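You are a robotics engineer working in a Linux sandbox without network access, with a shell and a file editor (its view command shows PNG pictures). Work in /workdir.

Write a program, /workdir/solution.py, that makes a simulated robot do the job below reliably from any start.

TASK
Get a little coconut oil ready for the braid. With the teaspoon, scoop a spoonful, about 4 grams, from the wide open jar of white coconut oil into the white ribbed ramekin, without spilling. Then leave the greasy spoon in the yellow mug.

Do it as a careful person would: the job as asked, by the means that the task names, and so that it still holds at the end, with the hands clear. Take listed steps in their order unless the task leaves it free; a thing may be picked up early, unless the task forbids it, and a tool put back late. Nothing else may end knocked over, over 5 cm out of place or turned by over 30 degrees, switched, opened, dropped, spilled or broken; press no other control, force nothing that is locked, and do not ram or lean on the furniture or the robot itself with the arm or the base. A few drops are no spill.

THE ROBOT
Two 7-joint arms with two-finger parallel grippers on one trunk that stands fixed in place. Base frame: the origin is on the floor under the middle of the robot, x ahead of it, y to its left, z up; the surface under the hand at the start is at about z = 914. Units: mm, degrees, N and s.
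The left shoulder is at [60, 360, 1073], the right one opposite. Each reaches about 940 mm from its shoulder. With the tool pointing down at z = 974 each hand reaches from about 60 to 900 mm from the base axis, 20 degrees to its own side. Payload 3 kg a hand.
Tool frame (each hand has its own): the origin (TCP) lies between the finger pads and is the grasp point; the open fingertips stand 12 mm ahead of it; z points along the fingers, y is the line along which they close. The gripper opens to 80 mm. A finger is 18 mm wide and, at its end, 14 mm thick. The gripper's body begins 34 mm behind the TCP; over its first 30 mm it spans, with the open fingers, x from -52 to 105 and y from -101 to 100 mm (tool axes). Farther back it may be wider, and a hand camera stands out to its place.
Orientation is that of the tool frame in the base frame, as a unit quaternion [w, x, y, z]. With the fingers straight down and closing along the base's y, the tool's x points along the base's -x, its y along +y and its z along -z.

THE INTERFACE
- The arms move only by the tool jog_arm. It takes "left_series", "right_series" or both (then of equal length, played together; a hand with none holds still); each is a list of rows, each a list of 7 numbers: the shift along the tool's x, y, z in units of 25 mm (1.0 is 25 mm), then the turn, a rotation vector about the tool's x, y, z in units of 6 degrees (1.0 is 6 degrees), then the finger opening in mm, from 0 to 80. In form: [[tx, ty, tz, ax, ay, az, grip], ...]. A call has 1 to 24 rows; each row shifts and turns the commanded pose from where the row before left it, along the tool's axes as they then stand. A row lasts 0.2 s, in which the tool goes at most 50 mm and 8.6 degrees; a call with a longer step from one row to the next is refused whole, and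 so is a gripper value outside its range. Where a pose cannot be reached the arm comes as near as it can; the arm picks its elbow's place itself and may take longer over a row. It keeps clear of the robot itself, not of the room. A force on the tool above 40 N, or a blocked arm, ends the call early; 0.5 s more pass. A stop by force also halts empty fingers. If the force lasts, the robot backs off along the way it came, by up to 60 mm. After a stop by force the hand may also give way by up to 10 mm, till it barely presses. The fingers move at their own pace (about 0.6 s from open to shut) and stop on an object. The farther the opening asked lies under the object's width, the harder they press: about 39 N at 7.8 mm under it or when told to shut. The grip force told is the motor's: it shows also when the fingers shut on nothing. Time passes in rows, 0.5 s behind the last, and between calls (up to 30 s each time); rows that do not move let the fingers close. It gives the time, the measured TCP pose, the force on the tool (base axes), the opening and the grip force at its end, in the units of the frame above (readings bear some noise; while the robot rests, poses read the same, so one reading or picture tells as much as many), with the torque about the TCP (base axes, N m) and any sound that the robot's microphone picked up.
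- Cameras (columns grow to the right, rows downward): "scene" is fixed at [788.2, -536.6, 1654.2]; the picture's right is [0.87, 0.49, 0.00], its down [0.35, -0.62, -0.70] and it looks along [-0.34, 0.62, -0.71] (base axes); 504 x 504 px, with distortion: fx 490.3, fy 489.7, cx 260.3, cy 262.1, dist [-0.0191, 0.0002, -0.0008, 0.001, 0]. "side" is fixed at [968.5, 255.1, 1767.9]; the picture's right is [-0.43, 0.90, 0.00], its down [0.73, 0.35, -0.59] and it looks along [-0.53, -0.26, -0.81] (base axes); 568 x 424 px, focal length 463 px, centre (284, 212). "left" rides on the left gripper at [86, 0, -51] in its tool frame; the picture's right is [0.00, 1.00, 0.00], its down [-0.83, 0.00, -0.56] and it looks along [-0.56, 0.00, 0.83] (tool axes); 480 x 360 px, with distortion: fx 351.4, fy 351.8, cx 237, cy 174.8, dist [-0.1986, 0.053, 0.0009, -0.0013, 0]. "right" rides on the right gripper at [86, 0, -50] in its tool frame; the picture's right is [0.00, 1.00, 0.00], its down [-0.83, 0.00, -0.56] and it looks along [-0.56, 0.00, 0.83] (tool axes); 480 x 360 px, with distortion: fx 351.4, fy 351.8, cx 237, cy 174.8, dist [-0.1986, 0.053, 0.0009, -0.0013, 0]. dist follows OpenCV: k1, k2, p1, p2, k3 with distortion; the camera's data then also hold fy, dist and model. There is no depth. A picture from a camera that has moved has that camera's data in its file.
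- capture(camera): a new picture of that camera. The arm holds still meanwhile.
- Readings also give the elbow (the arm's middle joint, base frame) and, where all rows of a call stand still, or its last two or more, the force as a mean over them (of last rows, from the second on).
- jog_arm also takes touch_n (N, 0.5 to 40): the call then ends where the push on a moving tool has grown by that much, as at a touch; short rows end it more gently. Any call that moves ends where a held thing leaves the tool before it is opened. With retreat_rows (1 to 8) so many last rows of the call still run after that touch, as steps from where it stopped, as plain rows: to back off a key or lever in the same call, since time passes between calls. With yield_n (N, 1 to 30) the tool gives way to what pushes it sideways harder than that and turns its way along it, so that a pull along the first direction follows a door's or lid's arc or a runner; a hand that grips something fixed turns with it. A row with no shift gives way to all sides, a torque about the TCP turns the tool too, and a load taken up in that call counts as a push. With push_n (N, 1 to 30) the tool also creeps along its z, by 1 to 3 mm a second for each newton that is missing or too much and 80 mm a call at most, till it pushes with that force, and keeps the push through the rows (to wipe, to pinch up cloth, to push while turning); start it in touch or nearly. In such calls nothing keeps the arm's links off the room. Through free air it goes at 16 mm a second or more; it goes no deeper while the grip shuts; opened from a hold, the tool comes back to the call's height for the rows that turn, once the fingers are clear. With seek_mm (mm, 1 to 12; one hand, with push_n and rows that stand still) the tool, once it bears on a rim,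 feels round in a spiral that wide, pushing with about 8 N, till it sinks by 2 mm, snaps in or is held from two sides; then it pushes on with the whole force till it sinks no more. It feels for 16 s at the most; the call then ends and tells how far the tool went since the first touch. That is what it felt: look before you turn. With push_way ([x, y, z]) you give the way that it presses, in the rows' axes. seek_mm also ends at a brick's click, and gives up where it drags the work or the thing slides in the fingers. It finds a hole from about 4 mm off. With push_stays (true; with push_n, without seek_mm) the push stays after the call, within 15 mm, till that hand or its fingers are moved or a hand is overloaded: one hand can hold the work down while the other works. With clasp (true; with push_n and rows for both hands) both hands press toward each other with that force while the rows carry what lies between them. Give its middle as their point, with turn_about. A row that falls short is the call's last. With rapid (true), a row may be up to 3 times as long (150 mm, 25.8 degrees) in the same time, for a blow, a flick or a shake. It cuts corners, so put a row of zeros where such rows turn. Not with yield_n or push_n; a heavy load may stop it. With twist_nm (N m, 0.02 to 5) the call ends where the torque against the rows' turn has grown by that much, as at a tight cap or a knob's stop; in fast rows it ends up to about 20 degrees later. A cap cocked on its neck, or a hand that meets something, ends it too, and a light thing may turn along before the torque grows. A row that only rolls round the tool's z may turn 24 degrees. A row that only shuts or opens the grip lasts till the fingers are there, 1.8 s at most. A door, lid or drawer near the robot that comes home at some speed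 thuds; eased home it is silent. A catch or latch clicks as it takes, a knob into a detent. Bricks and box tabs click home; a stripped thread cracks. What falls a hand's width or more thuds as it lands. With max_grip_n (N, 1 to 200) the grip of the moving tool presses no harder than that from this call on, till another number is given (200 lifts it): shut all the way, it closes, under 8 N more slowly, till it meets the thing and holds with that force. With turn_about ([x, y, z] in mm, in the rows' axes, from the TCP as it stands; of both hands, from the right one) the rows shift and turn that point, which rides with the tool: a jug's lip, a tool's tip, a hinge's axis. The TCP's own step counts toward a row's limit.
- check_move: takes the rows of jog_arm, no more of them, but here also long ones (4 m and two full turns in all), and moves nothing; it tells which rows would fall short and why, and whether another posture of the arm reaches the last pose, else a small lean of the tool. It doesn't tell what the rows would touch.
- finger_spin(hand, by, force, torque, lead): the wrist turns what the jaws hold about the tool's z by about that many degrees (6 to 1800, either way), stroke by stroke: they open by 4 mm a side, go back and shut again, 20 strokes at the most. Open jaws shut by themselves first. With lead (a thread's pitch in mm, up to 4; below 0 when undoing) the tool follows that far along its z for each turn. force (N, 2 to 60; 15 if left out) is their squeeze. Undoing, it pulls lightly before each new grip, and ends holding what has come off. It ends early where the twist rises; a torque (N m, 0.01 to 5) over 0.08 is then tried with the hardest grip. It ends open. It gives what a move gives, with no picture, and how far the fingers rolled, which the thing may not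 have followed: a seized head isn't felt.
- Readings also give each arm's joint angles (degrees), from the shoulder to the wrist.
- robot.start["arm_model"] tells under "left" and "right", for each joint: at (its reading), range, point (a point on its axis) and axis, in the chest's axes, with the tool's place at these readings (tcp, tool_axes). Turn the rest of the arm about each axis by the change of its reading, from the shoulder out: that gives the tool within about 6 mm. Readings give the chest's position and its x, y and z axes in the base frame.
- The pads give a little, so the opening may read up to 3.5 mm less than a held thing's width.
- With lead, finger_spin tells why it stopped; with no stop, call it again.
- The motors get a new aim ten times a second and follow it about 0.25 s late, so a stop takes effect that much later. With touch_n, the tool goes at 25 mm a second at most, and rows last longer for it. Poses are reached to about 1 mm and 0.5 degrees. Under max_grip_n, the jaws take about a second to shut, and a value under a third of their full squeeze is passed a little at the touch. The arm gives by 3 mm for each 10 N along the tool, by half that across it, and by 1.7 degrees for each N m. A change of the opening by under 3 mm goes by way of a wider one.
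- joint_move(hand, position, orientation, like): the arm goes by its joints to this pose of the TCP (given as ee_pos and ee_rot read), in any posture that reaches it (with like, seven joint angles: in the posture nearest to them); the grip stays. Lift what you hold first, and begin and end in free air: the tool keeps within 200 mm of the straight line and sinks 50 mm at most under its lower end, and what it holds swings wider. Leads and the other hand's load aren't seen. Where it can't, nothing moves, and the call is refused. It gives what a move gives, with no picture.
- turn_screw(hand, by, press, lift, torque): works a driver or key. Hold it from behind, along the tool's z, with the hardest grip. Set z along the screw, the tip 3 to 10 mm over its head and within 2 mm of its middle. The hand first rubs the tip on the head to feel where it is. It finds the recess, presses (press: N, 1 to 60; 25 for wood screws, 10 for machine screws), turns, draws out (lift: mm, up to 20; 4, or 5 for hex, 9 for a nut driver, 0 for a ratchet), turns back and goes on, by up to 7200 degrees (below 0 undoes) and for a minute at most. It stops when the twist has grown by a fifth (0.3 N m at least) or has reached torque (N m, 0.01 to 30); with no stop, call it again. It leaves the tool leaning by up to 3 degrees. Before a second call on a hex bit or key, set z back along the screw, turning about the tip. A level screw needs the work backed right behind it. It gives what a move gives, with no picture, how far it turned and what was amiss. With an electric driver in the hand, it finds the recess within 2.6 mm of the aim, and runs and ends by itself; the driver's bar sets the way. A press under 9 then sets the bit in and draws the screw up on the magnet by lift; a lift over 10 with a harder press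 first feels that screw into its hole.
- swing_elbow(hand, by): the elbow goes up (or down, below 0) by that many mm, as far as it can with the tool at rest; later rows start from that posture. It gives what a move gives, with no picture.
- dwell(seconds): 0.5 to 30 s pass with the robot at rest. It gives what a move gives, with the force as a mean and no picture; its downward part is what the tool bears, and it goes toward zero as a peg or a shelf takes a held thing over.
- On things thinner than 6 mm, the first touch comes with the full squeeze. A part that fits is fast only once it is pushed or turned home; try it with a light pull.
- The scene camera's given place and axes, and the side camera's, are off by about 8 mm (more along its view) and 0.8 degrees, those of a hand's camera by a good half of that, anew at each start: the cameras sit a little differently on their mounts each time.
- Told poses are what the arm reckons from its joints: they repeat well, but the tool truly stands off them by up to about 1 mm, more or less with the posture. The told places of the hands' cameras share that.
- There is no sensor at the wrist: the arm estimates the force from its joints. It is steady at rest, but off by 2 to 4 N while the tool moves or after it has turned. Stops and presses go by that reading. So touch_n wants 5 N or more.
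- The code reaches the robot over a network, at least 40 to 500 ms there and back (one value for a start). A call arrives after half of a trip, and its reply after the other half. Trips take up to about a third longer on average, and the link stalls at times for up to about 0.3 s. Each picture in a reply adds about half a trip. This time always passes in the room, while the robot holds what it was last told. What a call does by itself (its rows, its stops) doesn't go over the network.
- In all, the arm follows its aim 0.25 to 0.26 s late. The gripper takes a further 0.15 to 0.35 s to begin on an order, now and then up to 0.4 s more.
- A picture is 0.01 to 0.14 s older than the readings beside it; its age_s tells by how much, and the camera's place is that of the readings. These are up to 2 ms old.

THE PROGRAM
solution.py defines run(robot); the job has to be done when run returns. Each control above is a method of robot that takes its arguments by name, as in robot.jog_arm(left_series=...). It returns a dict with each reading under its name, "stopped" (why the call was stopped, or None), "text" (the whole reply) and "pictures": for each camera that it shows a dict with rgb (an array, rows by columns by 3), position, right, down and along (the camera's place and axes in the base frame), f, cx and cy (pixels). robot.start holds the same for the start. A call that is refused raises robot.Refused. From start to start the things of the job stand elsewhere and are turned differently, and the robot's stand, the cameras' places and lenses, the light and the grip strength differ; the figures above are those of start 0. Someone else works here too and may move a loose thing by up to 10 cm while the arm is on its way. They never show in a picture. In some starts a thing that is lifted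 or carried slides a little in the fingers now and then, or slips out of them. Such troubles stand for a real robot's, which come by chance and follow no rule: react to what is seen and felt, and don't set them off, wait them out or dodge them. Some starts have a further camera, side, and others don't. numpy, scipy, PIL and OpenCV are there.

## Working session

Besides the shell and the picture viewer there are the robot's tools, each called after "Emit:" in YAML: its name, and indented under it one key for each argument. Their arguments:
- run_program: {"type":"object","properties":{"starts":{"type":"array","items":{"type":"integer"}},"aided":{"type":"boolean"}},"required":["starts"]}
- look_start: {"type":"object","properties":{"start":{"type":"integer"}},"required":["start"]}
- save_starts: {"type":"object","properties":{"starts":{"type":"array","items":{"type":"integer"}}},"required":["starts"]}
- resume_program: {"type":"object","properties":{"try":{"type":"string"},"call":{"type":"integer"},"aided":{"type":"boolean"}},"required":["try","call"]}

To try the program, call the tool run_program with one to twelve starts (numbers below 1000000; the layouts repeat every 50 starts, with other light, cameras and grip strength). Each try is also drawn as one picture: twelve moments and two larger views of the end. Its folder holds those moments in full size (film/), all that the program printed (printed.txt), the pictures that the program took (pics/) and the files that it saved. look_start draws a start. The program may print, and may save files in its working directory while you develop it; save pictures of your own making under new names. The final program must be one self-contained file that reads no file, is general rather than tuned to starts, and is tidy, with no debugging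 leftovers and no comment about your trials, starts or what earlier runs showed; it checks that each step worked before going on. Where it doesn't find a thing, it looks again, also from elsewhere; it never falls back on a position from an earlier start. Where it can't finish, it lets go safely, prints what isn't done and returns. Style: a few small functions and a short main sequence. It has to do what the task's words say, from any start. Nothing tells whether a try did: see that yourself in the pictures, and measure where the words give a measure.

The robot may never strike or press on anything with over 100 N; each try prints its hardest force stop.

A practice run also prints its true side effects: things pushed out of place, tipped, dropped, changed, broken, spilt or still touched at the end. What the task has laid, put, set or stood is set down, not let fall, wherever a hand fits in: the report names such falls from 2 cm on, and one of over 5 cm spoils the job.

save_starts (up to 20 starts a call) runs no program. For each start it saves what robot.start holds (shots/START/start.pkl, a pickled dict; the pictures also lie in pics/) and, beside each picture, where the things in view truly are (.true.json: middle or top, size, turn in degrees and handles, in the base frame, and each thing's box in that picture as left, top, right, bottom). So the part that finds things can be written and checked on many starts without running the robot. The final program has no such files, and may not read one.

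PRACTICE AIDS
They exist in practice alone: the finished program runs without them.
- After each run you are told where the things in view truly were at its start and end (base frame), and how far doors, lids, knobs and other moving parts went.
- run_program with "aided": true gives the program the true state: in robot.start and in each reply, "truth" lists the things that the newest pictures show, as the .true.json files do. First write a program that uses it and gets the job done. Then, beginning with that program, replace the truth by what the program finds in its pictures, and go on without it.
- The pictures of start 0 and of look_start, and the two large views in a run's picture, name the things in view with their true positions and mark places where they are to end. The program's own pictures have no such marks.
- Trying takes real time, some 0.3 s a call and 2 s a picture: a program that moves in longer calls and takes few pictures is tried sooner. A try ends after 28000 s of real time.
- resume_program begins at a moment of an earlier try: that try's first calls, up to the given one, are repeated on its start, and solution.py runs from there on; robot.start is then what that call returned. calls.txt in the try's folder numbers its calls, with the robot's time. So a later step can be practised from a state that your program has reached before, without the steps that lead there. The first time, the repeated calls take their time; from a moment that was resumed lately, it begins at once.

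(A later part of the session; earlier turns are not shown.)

```bash
cd /workdir && ls runs | tail -12 && cat runs/044_start20/printed.txt && cat runs/044_start24/printed.txt && ls runs/044_start20 runs/044_start20/film && wc -l src/*.py
```

```text
042_start160
043_start160
044_start20
044_start21
044_start22
044_start23
044_start24
044_start25
044_start26
044_start27
044_start28
044_start29
The spoon carries about 3.8 g of oil.
Done: a spoonful of oil in the ramekin.
Not done: the spoon in the mug (the right arm cannot reach its work).
The spoon carries about 0.0 g of oil.
The spoon carries about 3.5 g of oil.
Done: a spoonful of oil in the ramekin.
Done: the spoon in the mug.
runs/044_start20:
calls.txt
film
film.png
pics
printed.txt
solution.py

runs/044_start20/film:
00_0s.png
01_20s.png
02_56s.png
03_73s.png
04_89s.png
05_106s.png
06_121s.png
07_149s.png
08_178s.png
09_213s.png
10_255s.png
11_299s.png
   55 src/a_head.py
   94 src/b_geom.py
  209 src/c_arm.py
  249 src/d_see.py
  263 src/e_job.py
   94 src/f_main.py
  964 total
```

```bash
cd /workdir && cat src/a_head.py src/b_geom.py src/c_arm.py
```

```text
"""Scoop a spoonful of coconut oil from the jar into the ramekin, then leave the spoon in the mug.

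Lengths are in mm and angles in degrees. A pose is [x, y, z, heading, pitch, bank]: its x axis
points along the heading, dipped by the pitch, and its z axis down, swung aside by the bank.
"""
from collections import namedtuple
from contextlib import suppress
from itertools import combinations, product

import cv2
import numpy as np
from scipy.ndimage import map_coordinates
from scipy.spatial.transform import Rotation

COUNTER, FAR_REACH = 914.0, 835.0

# A vessel shows as a pale drum (radius ring, from foot up to level), darker within if hollow.
# Its rim has the radius mouth at the height top, and with its handle it fills the radius bulk.
Vessel = namedtuple("Vessel", "name ring foot level hollow mouth top bulk")
JAR = Vessel("jar", 39.3, COUNTER + 3, COUNTER + 57, False, 35.0, COUNTER + 80, 43.0)
RAMEKIN = Vessel("ramekin", 45.0, COUNTER + 10, COUNTER + 44, True, 42.0, COUNTER + 46, 45.0)
MUG = Vessel("mug", 38.5, COUNTER + 95, COUNTER + 95, True, 37.0, COUNTER + 95, 77.0)
MICROWAVE_TOP = COUNTER + 275

# The teaspoon along its length, bowl last: place, half width, height when it lies face up.
SPOON_PROFILE = np.array([
    (-69, 2.0, 2.0), (-64, 4.4, 2.0), (-50, 4.5, 2.5), (-30, 4.1, 5.5), (-10, 3.3, 10.0), (0, 2.8, 12.0),
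    (15, 2.2, 13.5), (23, 2.8, 13.0), (25, 4.2, 12.5), (28, 8.4, 11.8), (32, 11.3, 10.9), (38, 13.4, 10.0),
    (45, 14.5, 9.1), (52, 13.8, 8.7), (58, 11.8, 8.7), (63, 9.4, 8.9), (67, 6.2, 9.0), (70, 1.6, 9.0)])
TIP = np.array([70.0, 0.0, -9.0])
FACE_DOWN = np.array([0, 0, 15, 0, -4, 180])  # adds to the pose of a lying spoon
HANDLE_ON_EDGE = 3.3  # the fingers shut further than this only on a handle that has rolled over
# A spoon that was found rests in a vessel, or on the counter if that is None.
Spoon = namedtuple("Spoon", "match pose vessel")
SPOONFUL, LUMP_RADIUS = 4.0, 11.3  # the grams asked for, and their size as they cling to the spoon

# Balls (x, y, z, radius) that cover the hand, its camera and the last link, in the tool frame.
HAND_BALLS = np.array([(0, y, -55, 24) for y in range(-84, 85, 21)] + [
    (0, -80, -95, 30), (0, 80, -95, 30), (-38, 0, -62, 26), (93, 0, -67, 22), (55, 0, -85, 12),
    (0, 0, -140, 52), (0, 0, -240, 55)], float)
BOWL = np.array([55.0, 0, 46])  # about where the bowl of the held spoon is, in the tool frame
CAMERA, SIGHT = np.array([86.0, 0, -50]), np.array([-0.5624, 0, 0.8269])
UPPER_ARM, FOREARM = 327.0, 393.0
Posture = namedtuple("Posture", "hand elbow wrist twist bend span")
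Frame = namedtuple("Frame", "origin axes")


class Trouble(Exception):
    """The job cannot be carried on."""


class SpoonLost(Exception):
    """The spoon is not in the fingers as it should be, and has to be taken up anew."""


# ---------------------------------------------------------------- geometry

def wrap(angle):
    return (angle + 180) % 360 - 180


def unit(vector):
    return vector / np.linalg.norm(vector, axis=-1, keepdims=True)


def direction(heading):
    angle = np.radians(heading)
    return np.stack([np.cos(angle), np.sin(angle), np.zeros_like(angle)], -1)


def axes(pose):
    return Rotation.from_euler("ZXY", pose[..., [3, 5, 4]], degrees=True).as_matrix() * [1, -1, -1]


def place(pose, points):
    """Points given in the frame of a pose, or of many poses, in the outer frame."""
    origin = pose[:3] if pose.ndim == 1 else pose[:, None, :3]
    return origin + np.asarray(points, float) @ np.swapaxes(axes(pose), -1, -2)


def pose_with(point, at, heading, pitch=0, bank=0):
    """The pose, or poses, with this point of their own at the given place."""
    pose = np.stack(np.broadcast_arrays(0.0, 0.0, 0.0, heading, pitch, bank), -1)
    pose[..., :3] = at - np.einsum("...ij,...j", axes(pose), point)
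    return pose


def raised(pose, height):
    return pose + [0, 0, height, 0, 0, 0]


def in_steps(poses, step, turn):
    """The way through the poses in short steps, without the first pose. The hand turns about the spoon's bowl."""
    marks, way = [np.r_[place(pose, BOWL), pose[3:]] for pose in poses], []
    for start, end in zip(marks, marks[1:]):
        shift, swing = np.linalg.norm(np.split(end - start, 2), axis=1)
        way.extend(np.linspace(start, end, int(np.ceil(max(shift / step, swing / turn, 1))) + 1)[1:])
    return [pose_with(BOWL, mark[:3], *mark[3:]) for mark in way]


def face_down(spoon):
    return spoon[..., 5] > 90


def spoon_line(places):
    """Points on the spoon's middle line, in its own frame."""
    height = np.interp(places, SPOON_PROFILE[:, 0], SPOON_PROFILE[:, 2])
    return np.stack([places, np.zeros_like(height), -height], -1)


def spoon_half_width(places):
    return np.interp(places, SPOON_PROFILE[:, 0], SPOON_PROFILE[:, 1], left=0, right=0)


class Hold(namedtuple("Hold", "along depth lean turn", defaults=[0])):
    """The spoon's place `along` lies `depth` ahead of the TCP; the hand leans back and is turned."""

    def hand(self, spoon):
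        pinch = place(spoon, [spoon_line(self.along)])[..., 0, :]
        pitch, bank = wrap(2 * spoon[..., 4:].T) / 2 * np.cos(np.radians(self.turn))
        return pose_with([0, 0, self.depth], pinch, spoon[..., 3] + self.turn, pitch - self.lean, bank)

    def spoon(self, hand):
        pinch, same = place(hand, [0, 0, self.depth]), np.cos(np.radians(self.turn))
        return pose_with(spoon_line(self.along), pinch, hand[3] - self.turn,
                         same * (hand[4] + self.lean), same * hand[5])


def gazes(target, distance, headings=range(0, 360, 15), slants=(5, 20, 35), aside=0):
    """Options for a hand to aim its camera at or beside the target. Of the slants, the first is best."""
    focus = CAMERA + distance * SIGHT + [0, aside, 0]
    return [(2 * abs(slant - slants[0]), [pose_with(focus, target, heading, slant - 34)], None)
            for heading, slant in product(headings, slants)]


def finger_balls(hand, opening):
    centres = [(0, side * (opening / 2 + y), z) for side in (-1, 1) for y, z in ((8, 2), (20, -24))]
    return np.c_[place(hand, centres), np.full(4, 13)]


def forearm_balls(elbow, wrist):
    return np.insert(np.vstack(np.linspace(wrist, elbow, 4, endpoint=False)), 3, 75, 1)


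def spoon_balls(spoon):
    places = np.linspace(-62, 60, 14)
    return np.c_[place(spoon, spoon_line(places)), spoon_half_width(places) + 3]


# ---------------------------------------------------------------- moving

class Arm:
    def __init__(self, robot, side, room):
        self.robot, self.side, self.room = robot, side, room
        self.sign = 1 if side == "left" else -1
        self.state = robot.start
        self.shoulder = np.add(self.state["chest position"], self.state["arm_model"][side]["point"][0])
        self.opening, self.hold = 80.0, None
        self.mount = camera_mount(self.state["pictures"][side], self.tool, self.read("width"))

    def read(self, name):
        return np.array(self.state[f"{self.side}_{name}"], float)

    @property
    def rotation(self):
        return Rotation.from_quat(np.roll(self.read("ee_rot"), -1))

    @property
    def tool(self):
        return Frame(self.read("ee_pos"), self.rotation.as_matrix())

    def unwound(self, pose, twist):
        """The pose's heading, counted so that turning toward it keeps the last joint in its range."""
        x, y = self.shoulder[:2] - pose[:2]
        heading = np.degrees(np.arctan2(y, x)) % 360 + self.sign * (twist - 45)
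        return heading + wrap(pose[3] - heading)

    @property
    def pose(self):
        angles = Rotation.from_matrix(self.tool.axes * [1, -1, -1]).as_euler("ZXY", degrees=True)
        pose = np.r_[self.read("ee_pos"), angles[[0, 2, 1]]]
        pose[3] = self.unwound(pose, self.read("joint angles")[6] + 45)
        return pose

    def posture(self, poses):
        """How the arm would stand for each of the poses, with its elbow up."""
        poses = np.atleast_2d(poses)
        x, y, z = np.moveaxis(axes(poses), -1, 0)
        flange, elbow = poses[:, :3] - 207 * z, self.shoulder
        for _ in range(3):
            offset = unit(np.cross(z, np.cross(elbow - flange, z)))
            wrist = flange + 88 * offset
            span = np.linalg.norm(wrist - self.shoulder, axis=1, keepdims=True)
            out = (wrist - self.shoulder) / span
            ahead = np.minimum((UPPER_ARM ** 2 - FOREARM ** 2 + span ** 2) / (2 * span), UPPER_ARM)
            up = np.sqrt(UPPER_ARM ** 2 - ahead ** 2) * unit([0, 0, 1] - out * out[:, 2:])
            elbow = self.shoulder + ahead * out + up
        hand = np.c_[np.vstack(place(poses, HAND_BALLS[:, :3])), np.tile(HAND_BALLS[:, 3], len(poses))]
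        twist = np.degrees(np.arctan2(np.sum(offset * y, 1), np.sum(offset * x, 1)))
        bend = np.degrees(np.arccos(np.sum(unit(wrist - elbow) * z, 1)))
        return Posture(hand, elbow, wrist, wrap(self.sign * twist + 45), bend, span[:, 0])

    def tips(self, pose, with_spoon=True):
        """Balls that cover the fingers and the spoon in them."""
        balls = finger_balls(pose, max(self.opening, self.read("width")))
        return np.vstack([balls, spoon_balls(self.hold.spoon(pose))]) if self.hold and with_spoon else balls

    def view(self, hide_spoon=True):
        picture = self.robot.capture(camera=self.side)["pictures"][self.side]
        return View(picture, self.tool, self.mount, self.tips(self.pose, hide_spoon))

    def route(self, goal):
        """The lowest clear way to the goal, bent toward the shoulder where it would overstretch the arm."""
        start = self.pose
        span = max(690, *self.posture([start, goal]).span)
        margin = np.clip(self.gap([start, goal]), 4, 12)
        for floor in np.arange(min(start[2], goal[2]), 1360, 20):
            up, over = (raised(pose, max(floor - pose[2], 0)) for pose in (start, goal))
            across = np.array(in_steps([up, over], 32, 7.9))
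            excess = np.maximum(self.posture(across).span - span, 0)
            across[:, :2] += 1.1 * excess[:, None] * unit(self.shoulder[:2] - across[:, :2])
            if self.gap(across) >= margin:
                break
        return [up] * int(up[2] > start[2]) + list(across) + [goal] * int(over[2] > goal[2])

    def gap(self, poses):
        posture = self.posture(poses)
        forearm = forearm_balls(posture.elbow, posture.wrist)
        return self.room.gap(np.vstack([posture.hand, forearm, *map(self.tips, poses)]))

    def rows(self, way):
        point, rotation, rows = self.read("ee_pos"), self.rotation, []
        for pose in way:
            aim = Rotation.from_matrix(axes(pose))
            shift = rotation.inv().apply(pose[:3] - point) / 25
            turn = (rotation.inv() * aim).as_rotvec(degrees=True) / 6
            rows.append(np.r_[shift, turn, self.opening].tolist())
            point, rotation = pose[:3], aim
        return rows

    def reaches(self, poses):
        route = self.route(poses[0])
        rows = self.rows([*route[:-1:len(route) // 12 + 1], *poses])
        return f"{self.side} hand would fall short" not in self.robot.check_move(**{f"{self.side}_series": rows})

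    def effort(self, poses):
        """How near the poses bring the arm to things and to its limits; infinite if too near."""
        posture = self.posture(poses)
        hand, forearm = self.room.gap(posture.hand), self.room.gap(forearm_balls(posture.elbow, posture.wrist))
        span, twist, bend = posture.span.max(), np.abs(posture.twist).max(), posture.bend.min()
        if min(hand, forearm) < 2 or span > 722 or twist > 155 or bend < 30:
            return np.inf
        return np.maximum([20 - hand, 70 - forearm, span - 670, twist - 120, 55 - bend], 0) @ [6, 2, 2, 2, 2]

    def least_effort(self, options):
        return min((cost + self.effort(poses) for cost, poses, _ in options), default=np.inf)

    def choose(self, options):
        """The easiest of the (cost, poses, label) options that the arm can do, as (poses, label)."""
        ranked, heading = [], self.pose[3]
        for cost, poses, label in options:
            poses = np.array(poses, float)
            poses[:, 3] += self.unwound(poses[0], self.posture(poses[0]).twist[0]) - poses[0, 3]
            ranked.append((cost + self.effort(poses) + 0.3 * abs(poses[0, 3] - heading), poses, label))
        for cost, poses, label in sorted(ranked, key=lambda option: option[0])[:8]:
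            if np.isfinite(cost) and self.reaches(poses):
                return poses, label
        return None, None

    def keep_elbow_up(self):
        """The elbow drifts aside as the hand moves; raise it before a far-reaching forearm meets the microwave."""
        upright, elbow = self.posture(self.pose), self.read("elbow")
        drifted = elbow[0] > 210 and elbow[1] < upright.elbow[0, 1] - 20
        if drifted and self.room.gap(forearm_balls(elbow, upright.wrist)) < 90:
            self.state = self.robot.swing_elbow(hand=self.side, by=100)

    def play(self, rows, **limits):
        """Run the rows; False if the arm was stopped."""
        for part in np.array_split(rows, (len(rows) + 23) // 24):
            self.keep_elbow_up()
            self.state = self.robot.jog_arm(**{f"{self.side}_series": part.tolist()}, **limits)
            if self.hold and (self.read("width") < 1.5 or "left the tool" in (self.state["stopped"] or "")):
                raise SpoonLost
            if self.state["stopped"]:
                return False
        return True

    def follow(self, poses, step=35, turn=8, **limits):
        """Go through the poses; True if the last one was reached."""
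        free = self.play(self.rows(in_steps([self.pose, *poses], step, turn)), **limits)
        return free and np.linalg.norm(self.pose[:3] - poses[-1][:3]) < 5

    def travel(self, goal):
        return self.follow(self.route(goal), step=16 if self.hold else 35)

    def park(self):
        self.travel(np.array([330.0, 400 * self.sign, 1300, 180, 0, 0]))

    def approach(self, options):
        """Go to the start of the easiest option, if need be by way of an easy posture: (poses, label)."""
        options = list(options)
        for _ in range(2):
            poses, label = self.choose(options)
            if poses is not None and self.travel(poses[0]):
                return poses, label
            self.travel(np.array([540.0, 120 * self.sign, 1080, 180, -10, 0]))
        raise Trouble(f"the {self.side} arm cannot reach its work")

    def look(self, options):
        self.approach(options)
        return self.view()

    def set_fingers(self, opening, **limits):
        self.opening = float(opening)
        self.play([[0, 0, 0, 0, 0, 0, self.opening]], **limits)

    def feel_down_to(self, pose):
        self.follow([pose], step=4, touch_n=6)

    def set_down(self):
        """Lower the spoon until it touches whatever is below, and leave it there."""
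        self.hold = None
        self.feel_down_to(raised(self.pose, COUNTER + 20 - self.pose[2]))
        self.release()

    def release(self):
        """Open the fingers a little and draw them off what they held."""
        self.hold = None
        self.set_fingers(15)
        back = np.r_[place(self.pose, [0, 0, -25]), self.pose[3:]]
        self.follow([back, raised(back, 50)], step=15)
        self.opening = 80.0


class Room:
    """Where the things stand."""

    def __init__(self):
        self.centres = {}
        self.microwave = -250.0

    def free_spots(self, spots, distance, but=None):
        """Those of the spots that keep the distance from the middle of each vessel but the named one."""
        for vessel, centre in self.centres.items():
            if vessel is not but:
                spots = spots[np.linalg.norm(spots - centre, axis=1) > distance]
        return spots

    def gap(self, balls, tight=False):
        """The least room between the balls and the vessels, the microwave or the counter."""
        x, y, z, radius = balls.T
        beside = [(np.maximum(y - self.microwave, 410 - x), MICROWAVE_TOP)]
        for vessel, at in self.centres.items():
            beside.append((np.hypot(x - at[0], y - at[1]) - (vessel.ring + 2 if tight else vessel.bulk), vessel.top))
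        gaps = [np.hypot(np.maximum(side, 0), np.maximum(z - top, 0)) for side, top in beside]
        return (np.min([*gaps, z - COUNTER + 8], axis=0) - radius).min()
```

```bash
cd /workdir && cat src/d_see.py
```

```text
# ---------------------------------------------------------------- seeing

class View:
    """A hand camera's picture and where it was taken from. Wood is low in the layers grey and blue."""

    def __init__(self, picture, tool, mount, hidden=()):
        self.lens, self.tool = picture, tool
        self.set_mount(mount)
        rgb = cv2.GaussianBlur(picture["rgb"].astype(np.float32), (0, 0), 0.8)
        for ball in hidden:
            radius = ball[3] / self.pixel_size(ball[:3])[0]
            cv2.circle(rgb, self.pixels(ball[:3]).astype(int).tolist(), int(radius), (np.nan,) * 3, -1)
        red, green, blue = np.moveaxis(rgb, -1, 0)
        self.grey = np.minimum((blue + 2) / (red + 12), 0.7)
        self.blue, self.light = np.log(blue + 25), np.log(green + 10)
        self.usual = np.nanmedian(self.light)
        solid = np.nan_to_num(self.grey, nan=0.7)
        self.thin = self.grey - cv2.morphologyEx(solid, cv2.MORPH_OPEN, np.ones((21, 21), np.uint8))

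    def set_mount(self, mount):
        self.origin = self.tool.origin + self.tool.axes @ mount.origin
        self.axes = self.tool.axes @ mount.axes

    def pixel_size(self, points):
        return np.linalg.norm(points - self.origin, axis=-1, keepdims=True) / self.lens["f"]

    def pixels(self, points):
        local = (points - self.origin) @ self.axes
        depth = np.maximum(local[..., 2], 1)
        x, y = local[..., 0] / depth, local[..., 1] / depth
        k1, k2, p1, p2, k3 = self.lens.get("dist", np.zeros(5))
        r = np.minimum(x * x + y * y, 1.5)
        gain = 1 + r * (k1 + r * (k2 + r * k3)) + 2 * np.clip(p1 * y + p2 * x, -0.1, 0.1)
        return np.stack([self.lens["cx"] + self.lens["f"] * (x * gain + p2 * r),
                         self.lens["cy"] + self.lens.get("fy", self.lens["f"]) * (y * gain + p1 * r)], -1)

    def sample(self, layer, points):
        """The layer's value where each point appears; NaN where it is out of sight."""
        columns, rows = np.moveaxis(self.pixels(points), -1, 0)
        return map_coordinates(layer, [rows, columns], order=1, cval=np.nan)

    def contrast(self, layer, inside, outside):
        return self.sample(layer, inside) - self.sample(layer, outside)

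    def woodiness(self, points):
        return 3 * np.maximum(0.25 - self.sample(self.grey, points), 0)

    def outer_edge(self, points, normals):
        """How clearly the colour changes across an outline and stays even beyond it."""
        width = 1.5 * self.pixel_size(points[:, :1]) * normals
        colours = [[self.sample(layer, points + k * width) for layer in (self.light, self.blue)] for k in (-1, 1, 3)]
        across, beyond = np.tanh(5 * np.linalg.norm(np.diff(colours, axis=0), axis=1))
        return across - 0.5 * beyond


def seen_mean(values, least=0.6):
    """The mean of each row over what was in sight, lessened if that is under the least share."""
    count = np.maximum(np.isfinite(values).sum(-1), least * values.shape[-1])
    return np.nansum(values, -1) / count


def grid(*ranges):
    return np.stack(np.meshgrid(*ranges, indexing="ij"), -1).reshape(-1, len(ranges)).astype(float)


def around(centre, reach, step=4):
    return centre[:2] + grid(*[np.arange(-reach, reach + 1, step)] * 2)


def best_fit(score, guesses, steps):
    """Climb from the best of the guesses in ever finer steps: (parameters, score)."""
    values = np.concatenate([score(part) for part in np.array_split(guesses, len(guesses) // 4000 + 1)])
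    best, top = guesses[values.argmax()], values.max()
    moves = grid(*[(-step, 0, step) if step else (0,) for step in steps])
    for scale in (1, 0.5, 0.25, 0.12):
        for _ in range(6):
            values = score(best + scale * moves)
            if values.max() <= top:
                break
            best, top = best + scale * moves[values.argmax()], values.max()
    return best, top


def camera_mount(picture, tool, opening):
    """The camera's frame in the tool frame, corrected by where it sees the white fingertips."""
    mount = Frame((picture["position"] - tool.origin) @ tool.axes,
                  tool.axes.T @ np.transpose([picture[axis] for axis in ("right", "down", "along")]))
    view = View(picture, Frame(np.zeros(3), np.eye(3)), mount)

    def border(inset):
        sides = [(y, z) for y in (9.3 + inset, 14 - inset) for z in np.linspace(1, 11, 5)]
        end = [(y, 12 - inset) for y in np.linspace(10.5, 12.8, 5)]
        return np.array([(9, side * (opening / 2 + y), z) for side in (-1, 1) for y, z in sides + end])

    def score(shifts):
        inside, outside = (border(inset) - shifts[:, None] for inset in (0.6, -0.6))
        return seen_mean(np.tanh(view.contrast(view.blue, inside, outside)), 1)

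    shift, match = best_fit(score, grid(*[np.arange(-12, 12.1, 1.2)] * 3), (0.6, 0.6, 0.6))
    return Frame(mount.origin + shift, mount.axes) if match > 0.3 else mount


def aligned_mount(mount, views, spots):
    """The mount, turned about the fingertips until the views agree on the wood's grain at the spots."""
    def grain(view, turns):
        turned = [at - np.cross(np.radians(turns @ view.tool.axes.T)[:, None], at - view.tool.origin)
                  for at in (spots, spots + [4, 0, 0], spots + [0, 4, 0])]
        return np.hstack([np.tanh(gain * view.contrast(view.light, turned[0], beside))
                          for gain, beside in zip((30, 10), turned[1:])])

    def score(turns):
        grains = [grain(view, turns) for view in views]
        agreement = seen_mean(np.hstack([one * other for one, other in combinations(grains, 2)]), 0.3)
        return agreement - 0.002 * np.sum(turns ** 2, axis=1)

    turn, match = best_fit(score, grid(*[np.arange(-1.6, 1.7, 0.4)] * 3), (0.2, 0.2, 0.2))
    turn = Rotation.from_rotvec(turn * (match > 0.05), degrees=True).as_matrix()
    return Frame(turn @ mount.origin, turn @ mount.axes)


def fit_vessel(views, vessel, guesses):
    """The middle at which the vessel's outline best matches the views, and how well it does."""
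    outward = direction(np.arange(0, 360, 7.5))

    def edges(view, centres):
        rim = np.c_[centres, np.full(len(centres), vessel.level)][:, None] + vessel.ring * outward
        pixel = view.pixel_size(rim[:, :1])
        if vessel.hollow:
            within = 0.3 * np.tanh(view.contrast(view.light, rim - 3 * outward, rim - 12 * outward))
        else:  # from afar, where the hand casts no shade, the oil is evenly white
            uneven = np.abs(view.contrast(view.light, rim - 10 * outward, rim - 22 * outward))
            within = np.where(pixel[..., 0] > 1, 0.1 - np.tanh(3 * uneven), 0)
        rim[np.sum((view.origin - rim) * outward, -1) > 0, 2] = vessel.foot
        widths = 2 * pixel * outward, (pixel + 2.5) * outward
        return within + sum(np.tanh(view.contrast(view.blue, rim - width, rim + width)) for width in widths) / 2

    return best_fit(lambda centres: seen_mean(np.hstack([edges(view, centres) for view in views]), 0.5),
                    guesses, (2, 2))


def spoon_outline(spoons, places):
    """Points on both edges of the spoon at these places, and the outward directions there."""
    sides, places = np.tile([-1, 1], len(places)), np.repeat(places, 2)
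    shown = np.where(face_down(spoons[0]) & (places > 24), 0.78, 1)  # the back of the bowl mirrors wood at its edge
    outline = spoon_line(places) + np.outer(sides * shown * spoon_half_width(places), [0, 1, 0])
    flare = spoon_half_width(places - 0.5) - spoon_half_width(places + 0.5)
    points = place(spoons, outline)
    return points, place(spoons, outline + unit(np.c_[flare, sides, 0 * flare])) - points


def spoon_match(views, spoons):
    """How well a grey spoon in each of these poses matches the views."""
    points, normals = spoon_outline(spoons, np.r_[-69, np.linspace(-69, 70, 24), 70])
    values = []
    for view in views:
        width = (0.7 + view.pixel_size(points[:, :1])) * normals
        inside, outside = (view.sample(view.grey, points + side * width) for side in (-1, 1.3))
        lighter = view.contrast(view.light, points - width, points + 1.3 * width)
        on_pale = 0.5 * np.tanh(4 * np.abs(lighter))
        on_wood = np.tanh(4 * (inside - outside)) + np.clip(2 * lighter + 0.4, -1, 0)
        values.append(np.where(outside > 0.42, on_pale, on_wood) - view.woodiness(points - width))
    sunk = np.maximum(COUNTER - points[..., 2].min(-1), 0)
    return seen_mean(np.hstack(values), 0.7 / len(views) ** 0.5) - 0.05 * sunk


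def fit_spoon(views, spots):
    """The spoon that lies on the counter, within reach, with its handle over one of the spots."""
    spots = np.insert(spots[spots[:, 0] < FAR_REACH], 2, COUNTER + 8, 1)
    thin = seen_mean(np.stack([view.sample(view.thin, spots) for view in views], -1), 0.5)
    index, heading = grid(np.argsort(-thin)[:300], range(0, 360, 4)).T
    guesses = pose_with([-20, 0, -8], spots[index.astype(int)], heading)
    pose, match = best_fit(lambda spoons: spoon_match(views, spoons), guesses, (2, 2, 0, 2, 0, 0))
    return Spoon(match, pose, None)


def fit_propped(view, vessel, centre):
    """The spoon with its bowl in the vessel and its handle on the rim."""
    def spoons(fits):
        heading, pitch, span, aside = fits.T
        on_rim = np.r_[centre, vessel.top] - vessel.mouth * direction(heading + aside)
        return pose_with(spoon_line(TIP[0] - span / np.cos(np.radians(pitch))), on_rim, heading, pitch)

    def score(fits):
        points, normals = spoon_outline(spoons(fits), np.linspace(-69, 70, 30))
        values = view.outer_edge(points, normals) - view.woodiness(points - 1.5 * normals)
        if not vessel.hollow:
            values[points[..., 2] < vessel.level] = np.nan
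        return seen_mean(values, 0.5) - 0.05 * np.maximum(COUNTER - points[..., 2].min(-1), 0)

    steepest = np.degrees(np.arctan2(vessel.top - COUNTER - 4, 2 * vessel.mouth - 12))
    guesses = grid(range(0, 360, 3), steepest * np.array([0, 0.6, 0.8, 0.9, 1, 1.06, 1.15]),
                   2 * vessel.mouth - np.arange(4, 30, 5), range(-21, 22, 3))
    fit, match = best_fit(score, guesses, (1, 1, 1, 1))
    return Spoon(match, spoons(fit[None])[0], vessel)


def refit_spoon(view, pose):
    """The lying spoon, looked for only close to this pose."""
    guesses = pose + grid(range(-10, 11, 2), range(-10, 11, 2), [0], range(-8, 9, 2), [0], [0])
    pose, match = best_fit(lambda poses: spoon_match([view], poses), guesses, (1, 1, 0, 1, 0, 0))
    return Spoon(match, pose, None)


def fit_hold(view, hand, hold):
    """The hold after any sliding or tilting of the spoon between the pads, and how well it matches."""
    def score(fits):
        spoons = hold._replace(along=fits[:, 0], lean=fits[:, 1]).spoon(hand)
        spoons[:, :3] += fits[:, 2:] * axes(hand)[:, 1]
        return seen_mean(view.outer_edge(*spoon_outline(spoons, np.linspace(20, 70, 28))), 0.5)

    guesses = [hold.along, hold.lean, 0] + grid(np.arange(-9, 12, 0.6), range(-8, 24), np.arange(-2.4, 2.5, 0.6))
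    (along, lean, _), match = best_fit(score, guesses, (0.3, 0.5, 0.3))
    return hold._replace(along=along, lean=lean), match


def fit_oval(view, pose, reach):
    """The mean radius of a smooth oval that lies flat within reach of the pose, or 0 if none shows."""
    outward = direction(np.arange(0, 360, 10))

    def score(ovals):
        middle, size = np.insert(ovals[:, None, :2], 2, 0, -1), np.insert(ovals[:, None, 2:], 2, 1, -1)
        normal = 2 * view.pixel_size(pose[:3]) * unit(outward / size)

        def change(share, way):
            ring = middle + share * size * outward
            shades = [view.sample(view.blue, place(pose, ring + k * way)) for k in (-1, 0, 1)]
            return np.abs(np.diff(shades, axis=0)).sum(0)

        across, rest = change(1, normal), change(1, np.cross(normal, [0, 0, 1])) + 0.5 * change(0.55, normal)
        edge = (across - rest) / (across + rest + 0.04)
        x, y, length, width = ovals.T
        likely = (width > 5) & (np.abs(length / width - 1.1) < 0.4) & (np.hypot(x, y) + length < reach)
        return likely * (seen_mean(edge) + seen_mean(edge[:, outward[:, 0] < 0])) / 2

    x, y, stretch, width = grid(*[np.linspace(12 - reach, reach - 12, 15)] * 2, (0.85, 1, 1.15, 1.3), range(6, 17)).T
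    oval, match = best_fit(score, np.c_[x, y, stretch * width, width], (0.6,) * 4)
    return np.sqrt(oval[2] * oval[3]) * (match > 0.38)


def microwave_front(views):
    """The y of the front of the black microwave at the right end of the counter."""
    for y in np.arange(-200.0, -600, -4):
        line = grid(range(520, 900, 10), [y], [COUNTER + 15])
        dark = np.concatenate([np.sign(view.usual - 0.8 - view.sample(view.light, line)) for view in views])
        if seen_mean(dark, 0.1) > 0.2:
            return y
    return -600.0
```

```bash
cd /workdir && cat src/e_job.py src/f_main.py
```

```text
# ---------------------------------------------------------------- handling the spoon

class Cook:
    """Both arms, of which one works at a time, and what they know of the things."""

    def __init__(self, robot):
        self.room = Room()
        self.arms = [Arm(robot, side, self.room) for side in ("left", "right")]
        self.arm = self.spoon = None
        self.jolted = self.greasy = False

    def use(self, arm):
        if arm is not self.arm:
            self.arms[arm.sign > 0].park()
        self.arm = arm
        return arm

    def survey(self):
        """Find all the things, looking again from elsewhere until each one is clearly seen."""
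        counter = grid(range(340, 880, 4), range(-440, 580, 4))
        for aside in (0, -90, 90):
            views = self.overlook(self.arms[0], 280 + aside) + self.overlook(self.arms[1], -150 - aside)
            self.room.centres, self.room.microwave, matches = {}, microwave_front(views) + 6, []
            for vessel in (JAR, RAMEKIN, MUG):
                spots = self.room.free_spots(counter[counter[:, 1] < 250], 70)
                self.room.centres[vessel], match = fit_vessel(views, vessel, spots)
                matches.append(match)
            self.spoon = fit_spoon(views, self.room.free_spots(counter, 50))
            if min(matches) > 0.35 and self.spoon.match > 0.5:
                return
        raise Trouble("the spoon, the jar, the ramekin and the mug are not all to be seen")

    def overlook(self, arm, y):
        """Three views of a stretch of the counter, which also serve to align the arm's camera."""
        aims = (500, 180 + 45 * arm.sign, 10), (720, 180, 25), (620, 180 - 45 * arm.sign, 20)
        views = [self.use(arm).look(gazes([x, y, COUNTER], 460, (heading - 10, heading + 10), (slant, slant + 10)))
                 for x, heading, slant in aims]
        arm.mount = aligned_mount(arm.mount, views, grid(range(500, 780, 6), range(y - 140, y + 160, 6), [COUNTER]))
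        for view in views:
            view.set_mount(arm.mount)
        return views

    def locate(self, vessel):
        """Look at the vessel, if need be past the spoon and from farther off, until it is where it was last seen."""
        for distance, aside in 2 * ((160, 0), (200, 65), (200, -65), (320, 110)):
            known = self.room.centres[vessel]
            view = self.arm.look(gazes([*known, vessel.top], distance, aside=aside))
            centre, match = fit_vessel([view], vessel, self.room.free_spots(around(known, 130, 3), 70, vessel))
            if match > 0.42:
                self.room.centres[vessel] = centre
                if np.linalg.norm(centre - known) < 15:
                    return view
        raise Trouble(f"the {vessel.name} is not to be seen")

    def find_spoon(self):
        """Look for the spoon round the hand from several sides, then in the vessels, and at last everywhere."""
        near, self.jolted = self.arm.pose[:2], True
        vessels = sorted(self.room.centres, key=lambda vessel: np.linalg.norm(self.room.centres[vessel] - near))
        if not any(self.sees_spoon_near(near, heading) for heading in (180, 260, 100)):
            if not any(map(self.sees_spoon_in, vessels)):
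                self.survey()

    def sees_spoon_near(self, near, heading):
        """Whether a look from afar, and then one from close by, shows the spoon on the counter."""
        with suppress(Trouble):
            for distance, reach, spread in ((360, 260, 45), (220, 90, 180)):
                options = gazes([*near, COUNTER], distance, range(heading - spread, heading + spread, 15), (10, 25, 40))
                view = self.easiest({arm: options for arm in self.arms}).look(options)
                self.spoon = fit_spoon([view], self.room.free_spots(around(near, reach, 3), 50))
                near = self.spoon.pose[:2]
            turned = refit_spoon(view, self.spoon.pose + FACE_DOWN)
            if turned.match > self.spoon.match + 0.07:
                self.spoon = turned
            return self.spoon.match > 0.6 and self.room.gap(spoon_balls(self.spoon.pose), tight=True) > -10
        return False

    def sees_spoon_in(self, vessel):
        self.spoon = fit_propped(self.locate(vessel), vessel, self.room.centres[vessel])
        return self.spoon.match > (0.42 if vessel.hollow else 0.3)

    def easiest(self, options):
        """Turn to the arm that has the easiest option."""
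        return self.use(min(self.arms, key=lambda arm: arm.least_effort(options[arm]) + 20 * (arm is not self.arm)))

    def strokes(self, hold, vessel, path):
        """The ways to lead the spoon's tip along a path in a vessel. Banking lets the hand reach farther."""
        ahead, height, pitch = np.transpose(path)
        for heading, bank in product(np.arange(0.0, 360, 10), range(-24, 25, 8)):
            tips = np.c_[self.room.centres[vessel] + np.outer(ahead, direction(heading)[:2]), COUNTER + height]
            yield 10 * abs(bank), hold.hand(pose_with(TIP, tips, heading, pitch, bank)), (heading, bank)

    def worker(self):
        """The arm that does the work at the three vessels most easily."""
        def effort(arm):
            return 100 * arm.sign + sum(min(1000, arm.least_effort(self.strokes(WORK_HOLD, vessel, path)))
                                        for vessel, path in ((JAR, SCOOP), (RAMEKIN, WIPE), (MUG, STOW)))
        return min(self.arms, key=effort)

    def grasps(self, worker):
        """The ways to take hold of the spoon where it is."""
        spoon, options = self.spoon, []
        askew = self.jolted and not spoon.vessel and not face_down(spoon.pose)
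        for along, lean, turn in product((-12, -30, -45, -58), (35, 18, 0), (0, 180)):
            height = place(spoon.pose, spoon_line(along))[2] - COUNTER
            room_below = (height - 1 - 9 * np.sin(np.radians(lean))) / np.cos(np.radians(lean))
            hold = Hold(along, max(4, 12 - room_below), lean, turn)
            hand = hold.hand(spoon.pose)
            if self.room.gap(finger_balls(hand, 24), tight=True) > -3:
                cost = 0 if worker and self.is_wanted(hold) else 200 - 3 * along
                options.append((cost + 60 * askew, [raised(hand, 100), hand], hold))
                if askew:
                    options.append((cost, [raised(hand, 100), hand, self.on_handle_end(hold)], hold))
        return options

    def is_wanted(self, hold):
        """Whether this is the hold for the work or, if the spoon lies face down, for turning it over."""
        wanted = TURNING_HOLD if face_down(self.spoon.pose) else WORK_HOLD
        return not self.spoon.vessel and hold._replace(depth=wanted.depth) == wanted

    def grasp(self, arm, options):
        """Close the fingers on the spoon, checking on the way down that it is still there."""
        arm.opening = 60.0
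        (_, hand, *press), hold = arm.approach(options)
        self.spoon.pose[3] = hand[3] - hold.turn
        self.check_spoon()
        arm.opening = 24.0
        arm.follow([raised(hold.hand(self.spoon.pose), 20)], step=25)
        self.check_spoon()
        if press:
            self.press_level(hold)
        arm.feel_down_to(hold.hand(self.spoon.pose))
        arm.hold, self.jolted = hold, False
        arm.set_fingers(0, max_grip_n=200)
        if arm.read("width") < HANDLE_ON_EDGE and not self.spoon.vessel:
            raise SpoonLost
        arm.follow([raised(arm.pose, 20)])

    def check_spoon(self):
        if not self.spoon.vessel:
            self.spoon = refit_spoon(self.arm.view(), self.spoon.pose)
            if self.spoon.match < 0.5:
                raise SpoonLost

    def on_handle_end(self, hold):
        return pose_with([-9, 0, 12], place(self.spoon.pose, spoon_line(-62)), *hold.hand(self.spoon.pose)[3:])

    def press_level(self, hold):
        """Press on the end of the handle, for a spoon that lies askew would roll over between the pads."""
        arm, end = self.arm, self.on_handle_end(hold)
        arm.set_fingers(0)
        arm.follow([raised(end, 28), raised(end, 8)], step=15)
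        arm.feel_down_to(raised(end, -2))
        arm.opening = 24.0
        arm.follow([raised(end, 28), raised(hold.hand(self.spoon.pose), 20)])
        self.check_spoon()

    def free_places(self, worker):
        """Poses for the spoon on the open counter, with a cost that is low if the worker can take it well there."""
        for x, y, heading in product((540, 600), range(-40, 281, 40), range(0, 360, 30)):
            spoon = np.array([x, y, COUNTER, heading, 0, 0])
            if self.room.gap(spoon_balls(raised(spoon, 45))) > 35:
                way = sum(np.linalg.norm(spoon[:2] - end[:2]) for end in (self.arm.pose, self.room.centres[JAR]))
                yield min(worker.effort([WORK_HOLD.hand(spoon)]), 300) + 0.1 * way, spoon

    def lay_down(self, worker):
        arm, options = self.arm, []
        for cost, spoon in self.free_places(worker):
            spoon += FACE_DOWN * face_down(self.spoon.pose)
            options.append((cost, [raised(arm.hold.hand(spoon), 20), arm.hold.hand(spoon)], spoon))
        poses, spoon = arm.approach(options)
        arm.feel_down_to(poses[1])
        arm.release()
        self.spoon = self.spoon._replace(pose=spoon)

    def turn_over(self):
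        """Stand the spoon on its tip past upright, then lower the handle, which pivots in a light grip."""
        arm, options = self.arm, []
        rise, pitch = np.transpose([(6, 68), (-9, 68), (-9, 55), (-9, 40), (-7, 20), (-1, 4)])
        for cost, spoon in self.free_places(arm):
            spoons = pose_with(TIP, place(spoon, TIP) + np.outer(rise, [0, 0, 1]), spoon[3], pitch)
            options.append((cost, arm.hold._replace(turn=180, lean=-2 * pitch).hand(spoons), None))
        poses, _ = arm.approach(options)
        arm.follow(poses[1:], step=6, turn=4, max_grip_n=5)
        arm.release()

    def take_spoon(self):
        """Get the spoon into the working hand, by way of the counter if it lies awkwardly."""
        worker = self.worker()
        for _ in range(8):
            if self.arm.hold:
                return
            options = {arm: self.grasps(arm is worker) for arm in self.arms}
            arm = self.easiest(options)
            self.grasp(arm, options[arm])
            if self.spoon.vessel:
                arm.follow([raised(arm.pose, 80)], step=2)  # slowly, so that no oil comes along
                self.lay_down(worker)
                self.find_spoon()
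            elif arm is not worker or not self.is_wanted(arm.hold):
                self.lay_down(worker)
            elif face_down(self.spoon.pose):
                self.turn_over()
                self.find_spoon()
        raise Trouble("the spoon cannot be taken up")

    def persist(self, step):
        """Do the step, and begin it anew whenever the spoon gets away."""
        for attempt in range(10):
            try:
                if attempt:
                    self.find_spoon()
                return step(self)
            except SpoonLost:
                self.arm.release()
        raise Trouble("the spoon keeps getting away")

    def check_hold(self):
        """See how the spoon sits in the fingers by now, and give that view."""
        arm = self.arm
        view = arm.view(hide_spoon=False)
        hold, match = fit_hold(view, arm.pose, arm.hold)
        if match > 0.45:
            arm.hold = hold
        return view

    def require_hold(self, slide, tilt):
        """Lay the spoon down, to be taken up anew, if it has slid or tilted by more than this, or has rolled."""
        arm, hold = self.arm, self.arm.hold
        shifted = hold.along > WORK_HOLD.along + slide or hold.lean < WORK_HOLD.lean - tilt
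        if shifted or arm.read("width") < HANDLE_ON_EDGE:
            self.lay_down(arm)
            raise SpoonLost

    def carry_to(self, vessel):
        self.locate(vessel)
        self.check_hold()

    def weigh_load(self):
        """The grams of oil on the spoon, by the size of the lump."""
        view = self.check_hold()
        spoon = self.arm.hold.spoon(self.arm.pose)
        return SPOONFUL * (fit_oval(view, np.r_[place(spoon, [58, 0, -7]), spoon[3:]], 23) / LUMP_RADIUS) ** 1.2

    def sees_dollop(self):
        """Whether a spoonful shows in the ramekin, as seen past either side of the spoon."""
        self.locate(RAMEKIN)
        floor = np.r_[self.room.centres[RAMEKIN], COUNTER + 8, 0, 0, 0]
        views = (self.arm.look(gazes(floor[:3], 200, slants=(slant, 20), aside=aside))
                 for slant, aside in product((5, 12), (-60, 60)))
        return any(0.9 < fit_oval(view, floor, 32) / LUMP_RADIUS < 1.3 for view in views)

    def stroke(self, vessel, path, pace):
        """Lead the spoon's tip along the path, by pace in each row; where that fails, back out and give False."""
        arm = self.arm
        poses, _ = arm.approach(self.strokes(arm.hold, vessel, path))
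        way = np.r_[0, np.cumsum(np.linalg.norm(np.diff(path, axis=0)[:, :2], axis=1))]
        marks = np.arange(pace, way[-1] + pace, pace)
        done = arm.follow(np.transpose([np.interp(marks, way, column) for column in poses.T]))
        if not done:
            arm.follow([raised(arm.pose, 70)], step=5)
        return done


# ---------------------------------------------------------------- the job

# The path of the spoon's tip in each vessel: ahead of its middle, above the counter, spoon's pitch.
SCOOP = [(-10, 96, 50), (-11, 60, 55), (6, 30, 55), (21, 25, 51), (33, 30, 44), (33, 45, 33), (31, 60, 22),
         (28, 76, 15), (22, 98, 15)]
WIPE = [(24, 66, 20), (27, 20, 40), (27, 5.5, 40), (10, 4.5, 52), (-15, 4, 70), (-15, 26, 70), (-3, 30, 70),
        (-3, 40, 70), (8, 56, 45), (24, 66, 20)]
STOW = [(5, 120, 65), (26, 11, 62)]
WORK_HOLD, TURNING_HOLD = Hold(along=-12, depth=8, lean=35), Hold(along=-45, depth=4, lean=35)


def scoop(cook):
    """Dip until the spoon carries a spoonful, and give its grams. A brisker stroke brings up more."""
    pace, load = 4.4, 0
    for attempt in range(8):
        cook.carry_to(JAR)
        if not load:
            cook.require_hold(slide=9, tilt=15)
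        cook.greasy, load = True, 0
        if cook.stroke(JAR, SCOOP, pace):
            cook.arm.robot.dwell(seconds=4)  # what drips falls back into the jar
            load = cook.weigh_load()
            if abs(load - SPOONFUL) < 0.45 + 0.1 * attempt or not load:  # an unseen load shows in the ramekin
                return load
            pace += 0.18 * (SPOONFUL - load)
    raise Trouble("the spoon does not bring up a spoonful")


def wipe(cook):
    """Wipe the spoon on the ramekin's floor, more firmly each time; True if its lump was seen to come off there."""
    loaded = False
    for press in (0, 1.5, 3):
        cook.locate(RAMEKIN)
        loaded |= cook.weigh_load() > 0
        if cook.stroke(RAMEKIN, np.subtract(WIPE, (0, press, 0)), 2.2) and not cook.weigh_load():
            return loaded
    return False


def serve_oil(cook):
    cook.take_spoon()
    if cook.greasy and cook.sees_dollop():
        return
    for _ in range(3):
        load = scoop(cook)
        print(f"The spoon carries about {load:.1f} g of oil.")
        if wipe(cook) or cook.sees_dollop():
            return
        if not load:  # under a coat of oil, the spoon's back may have passed for its face
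            cook.spoon.pose[:] += FACE_DOWN
            cook.lay_down(cook.arm)
            cook.take_spoon()
    raise Trouble("no oil arrives in the ramekin")


def lower_into_mug(cook):
    for _ in range(3):
        cook.carry_to(MUG)
        cook.require_hold(slide=25, tilt=27)
        short = max(cook.arm.hold.along, 0)  # keeps the hand off the rim if the spoon has slid far
        if cook.stroke(MUG, np.add(STOW, (0, short, 0)), 12):
            cook.arm.release()
            return
    raise Trouble("the spoon does not go into the mug")


def stow_spoon(cook):
    if cook.spoon.vessel is not MUG:
        cook.take_spoon()
        lower_into_mug(cook)
        if not cook.sees_spoon_in(MUG):
            raise SpoonLost


def let_go(cook):
    """Put the spoon away, if it is still in hand, in the tidiest way that works."""
    for way in (lambda: lower_into_mug(cook), lambda: cook.lay_down(cook.arm), cook.arm.set_down):
        if cook.arm.hold:
            with suppress(Trouble, SpoonLost, cook.arm.robot.Refused):
                way()


def run(robot):
    cook = Cook(robot)
    to_do = {serve_oil: "a spoonful of oil in the ramekin", stow_spoon: "the spoon in the mug"}
    try:
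        cook.survey()
        for step in list(to_do):
            cook.persist(step)
            print(f"Done: {to_do.pop(step)}.")
    except (Trouble, robot.Refused) as trouble:
        print(f"Not done: {' and '.join(to_do.values())} ({trouble}).")
        let_go(cook)
    cook.arm.park()
```

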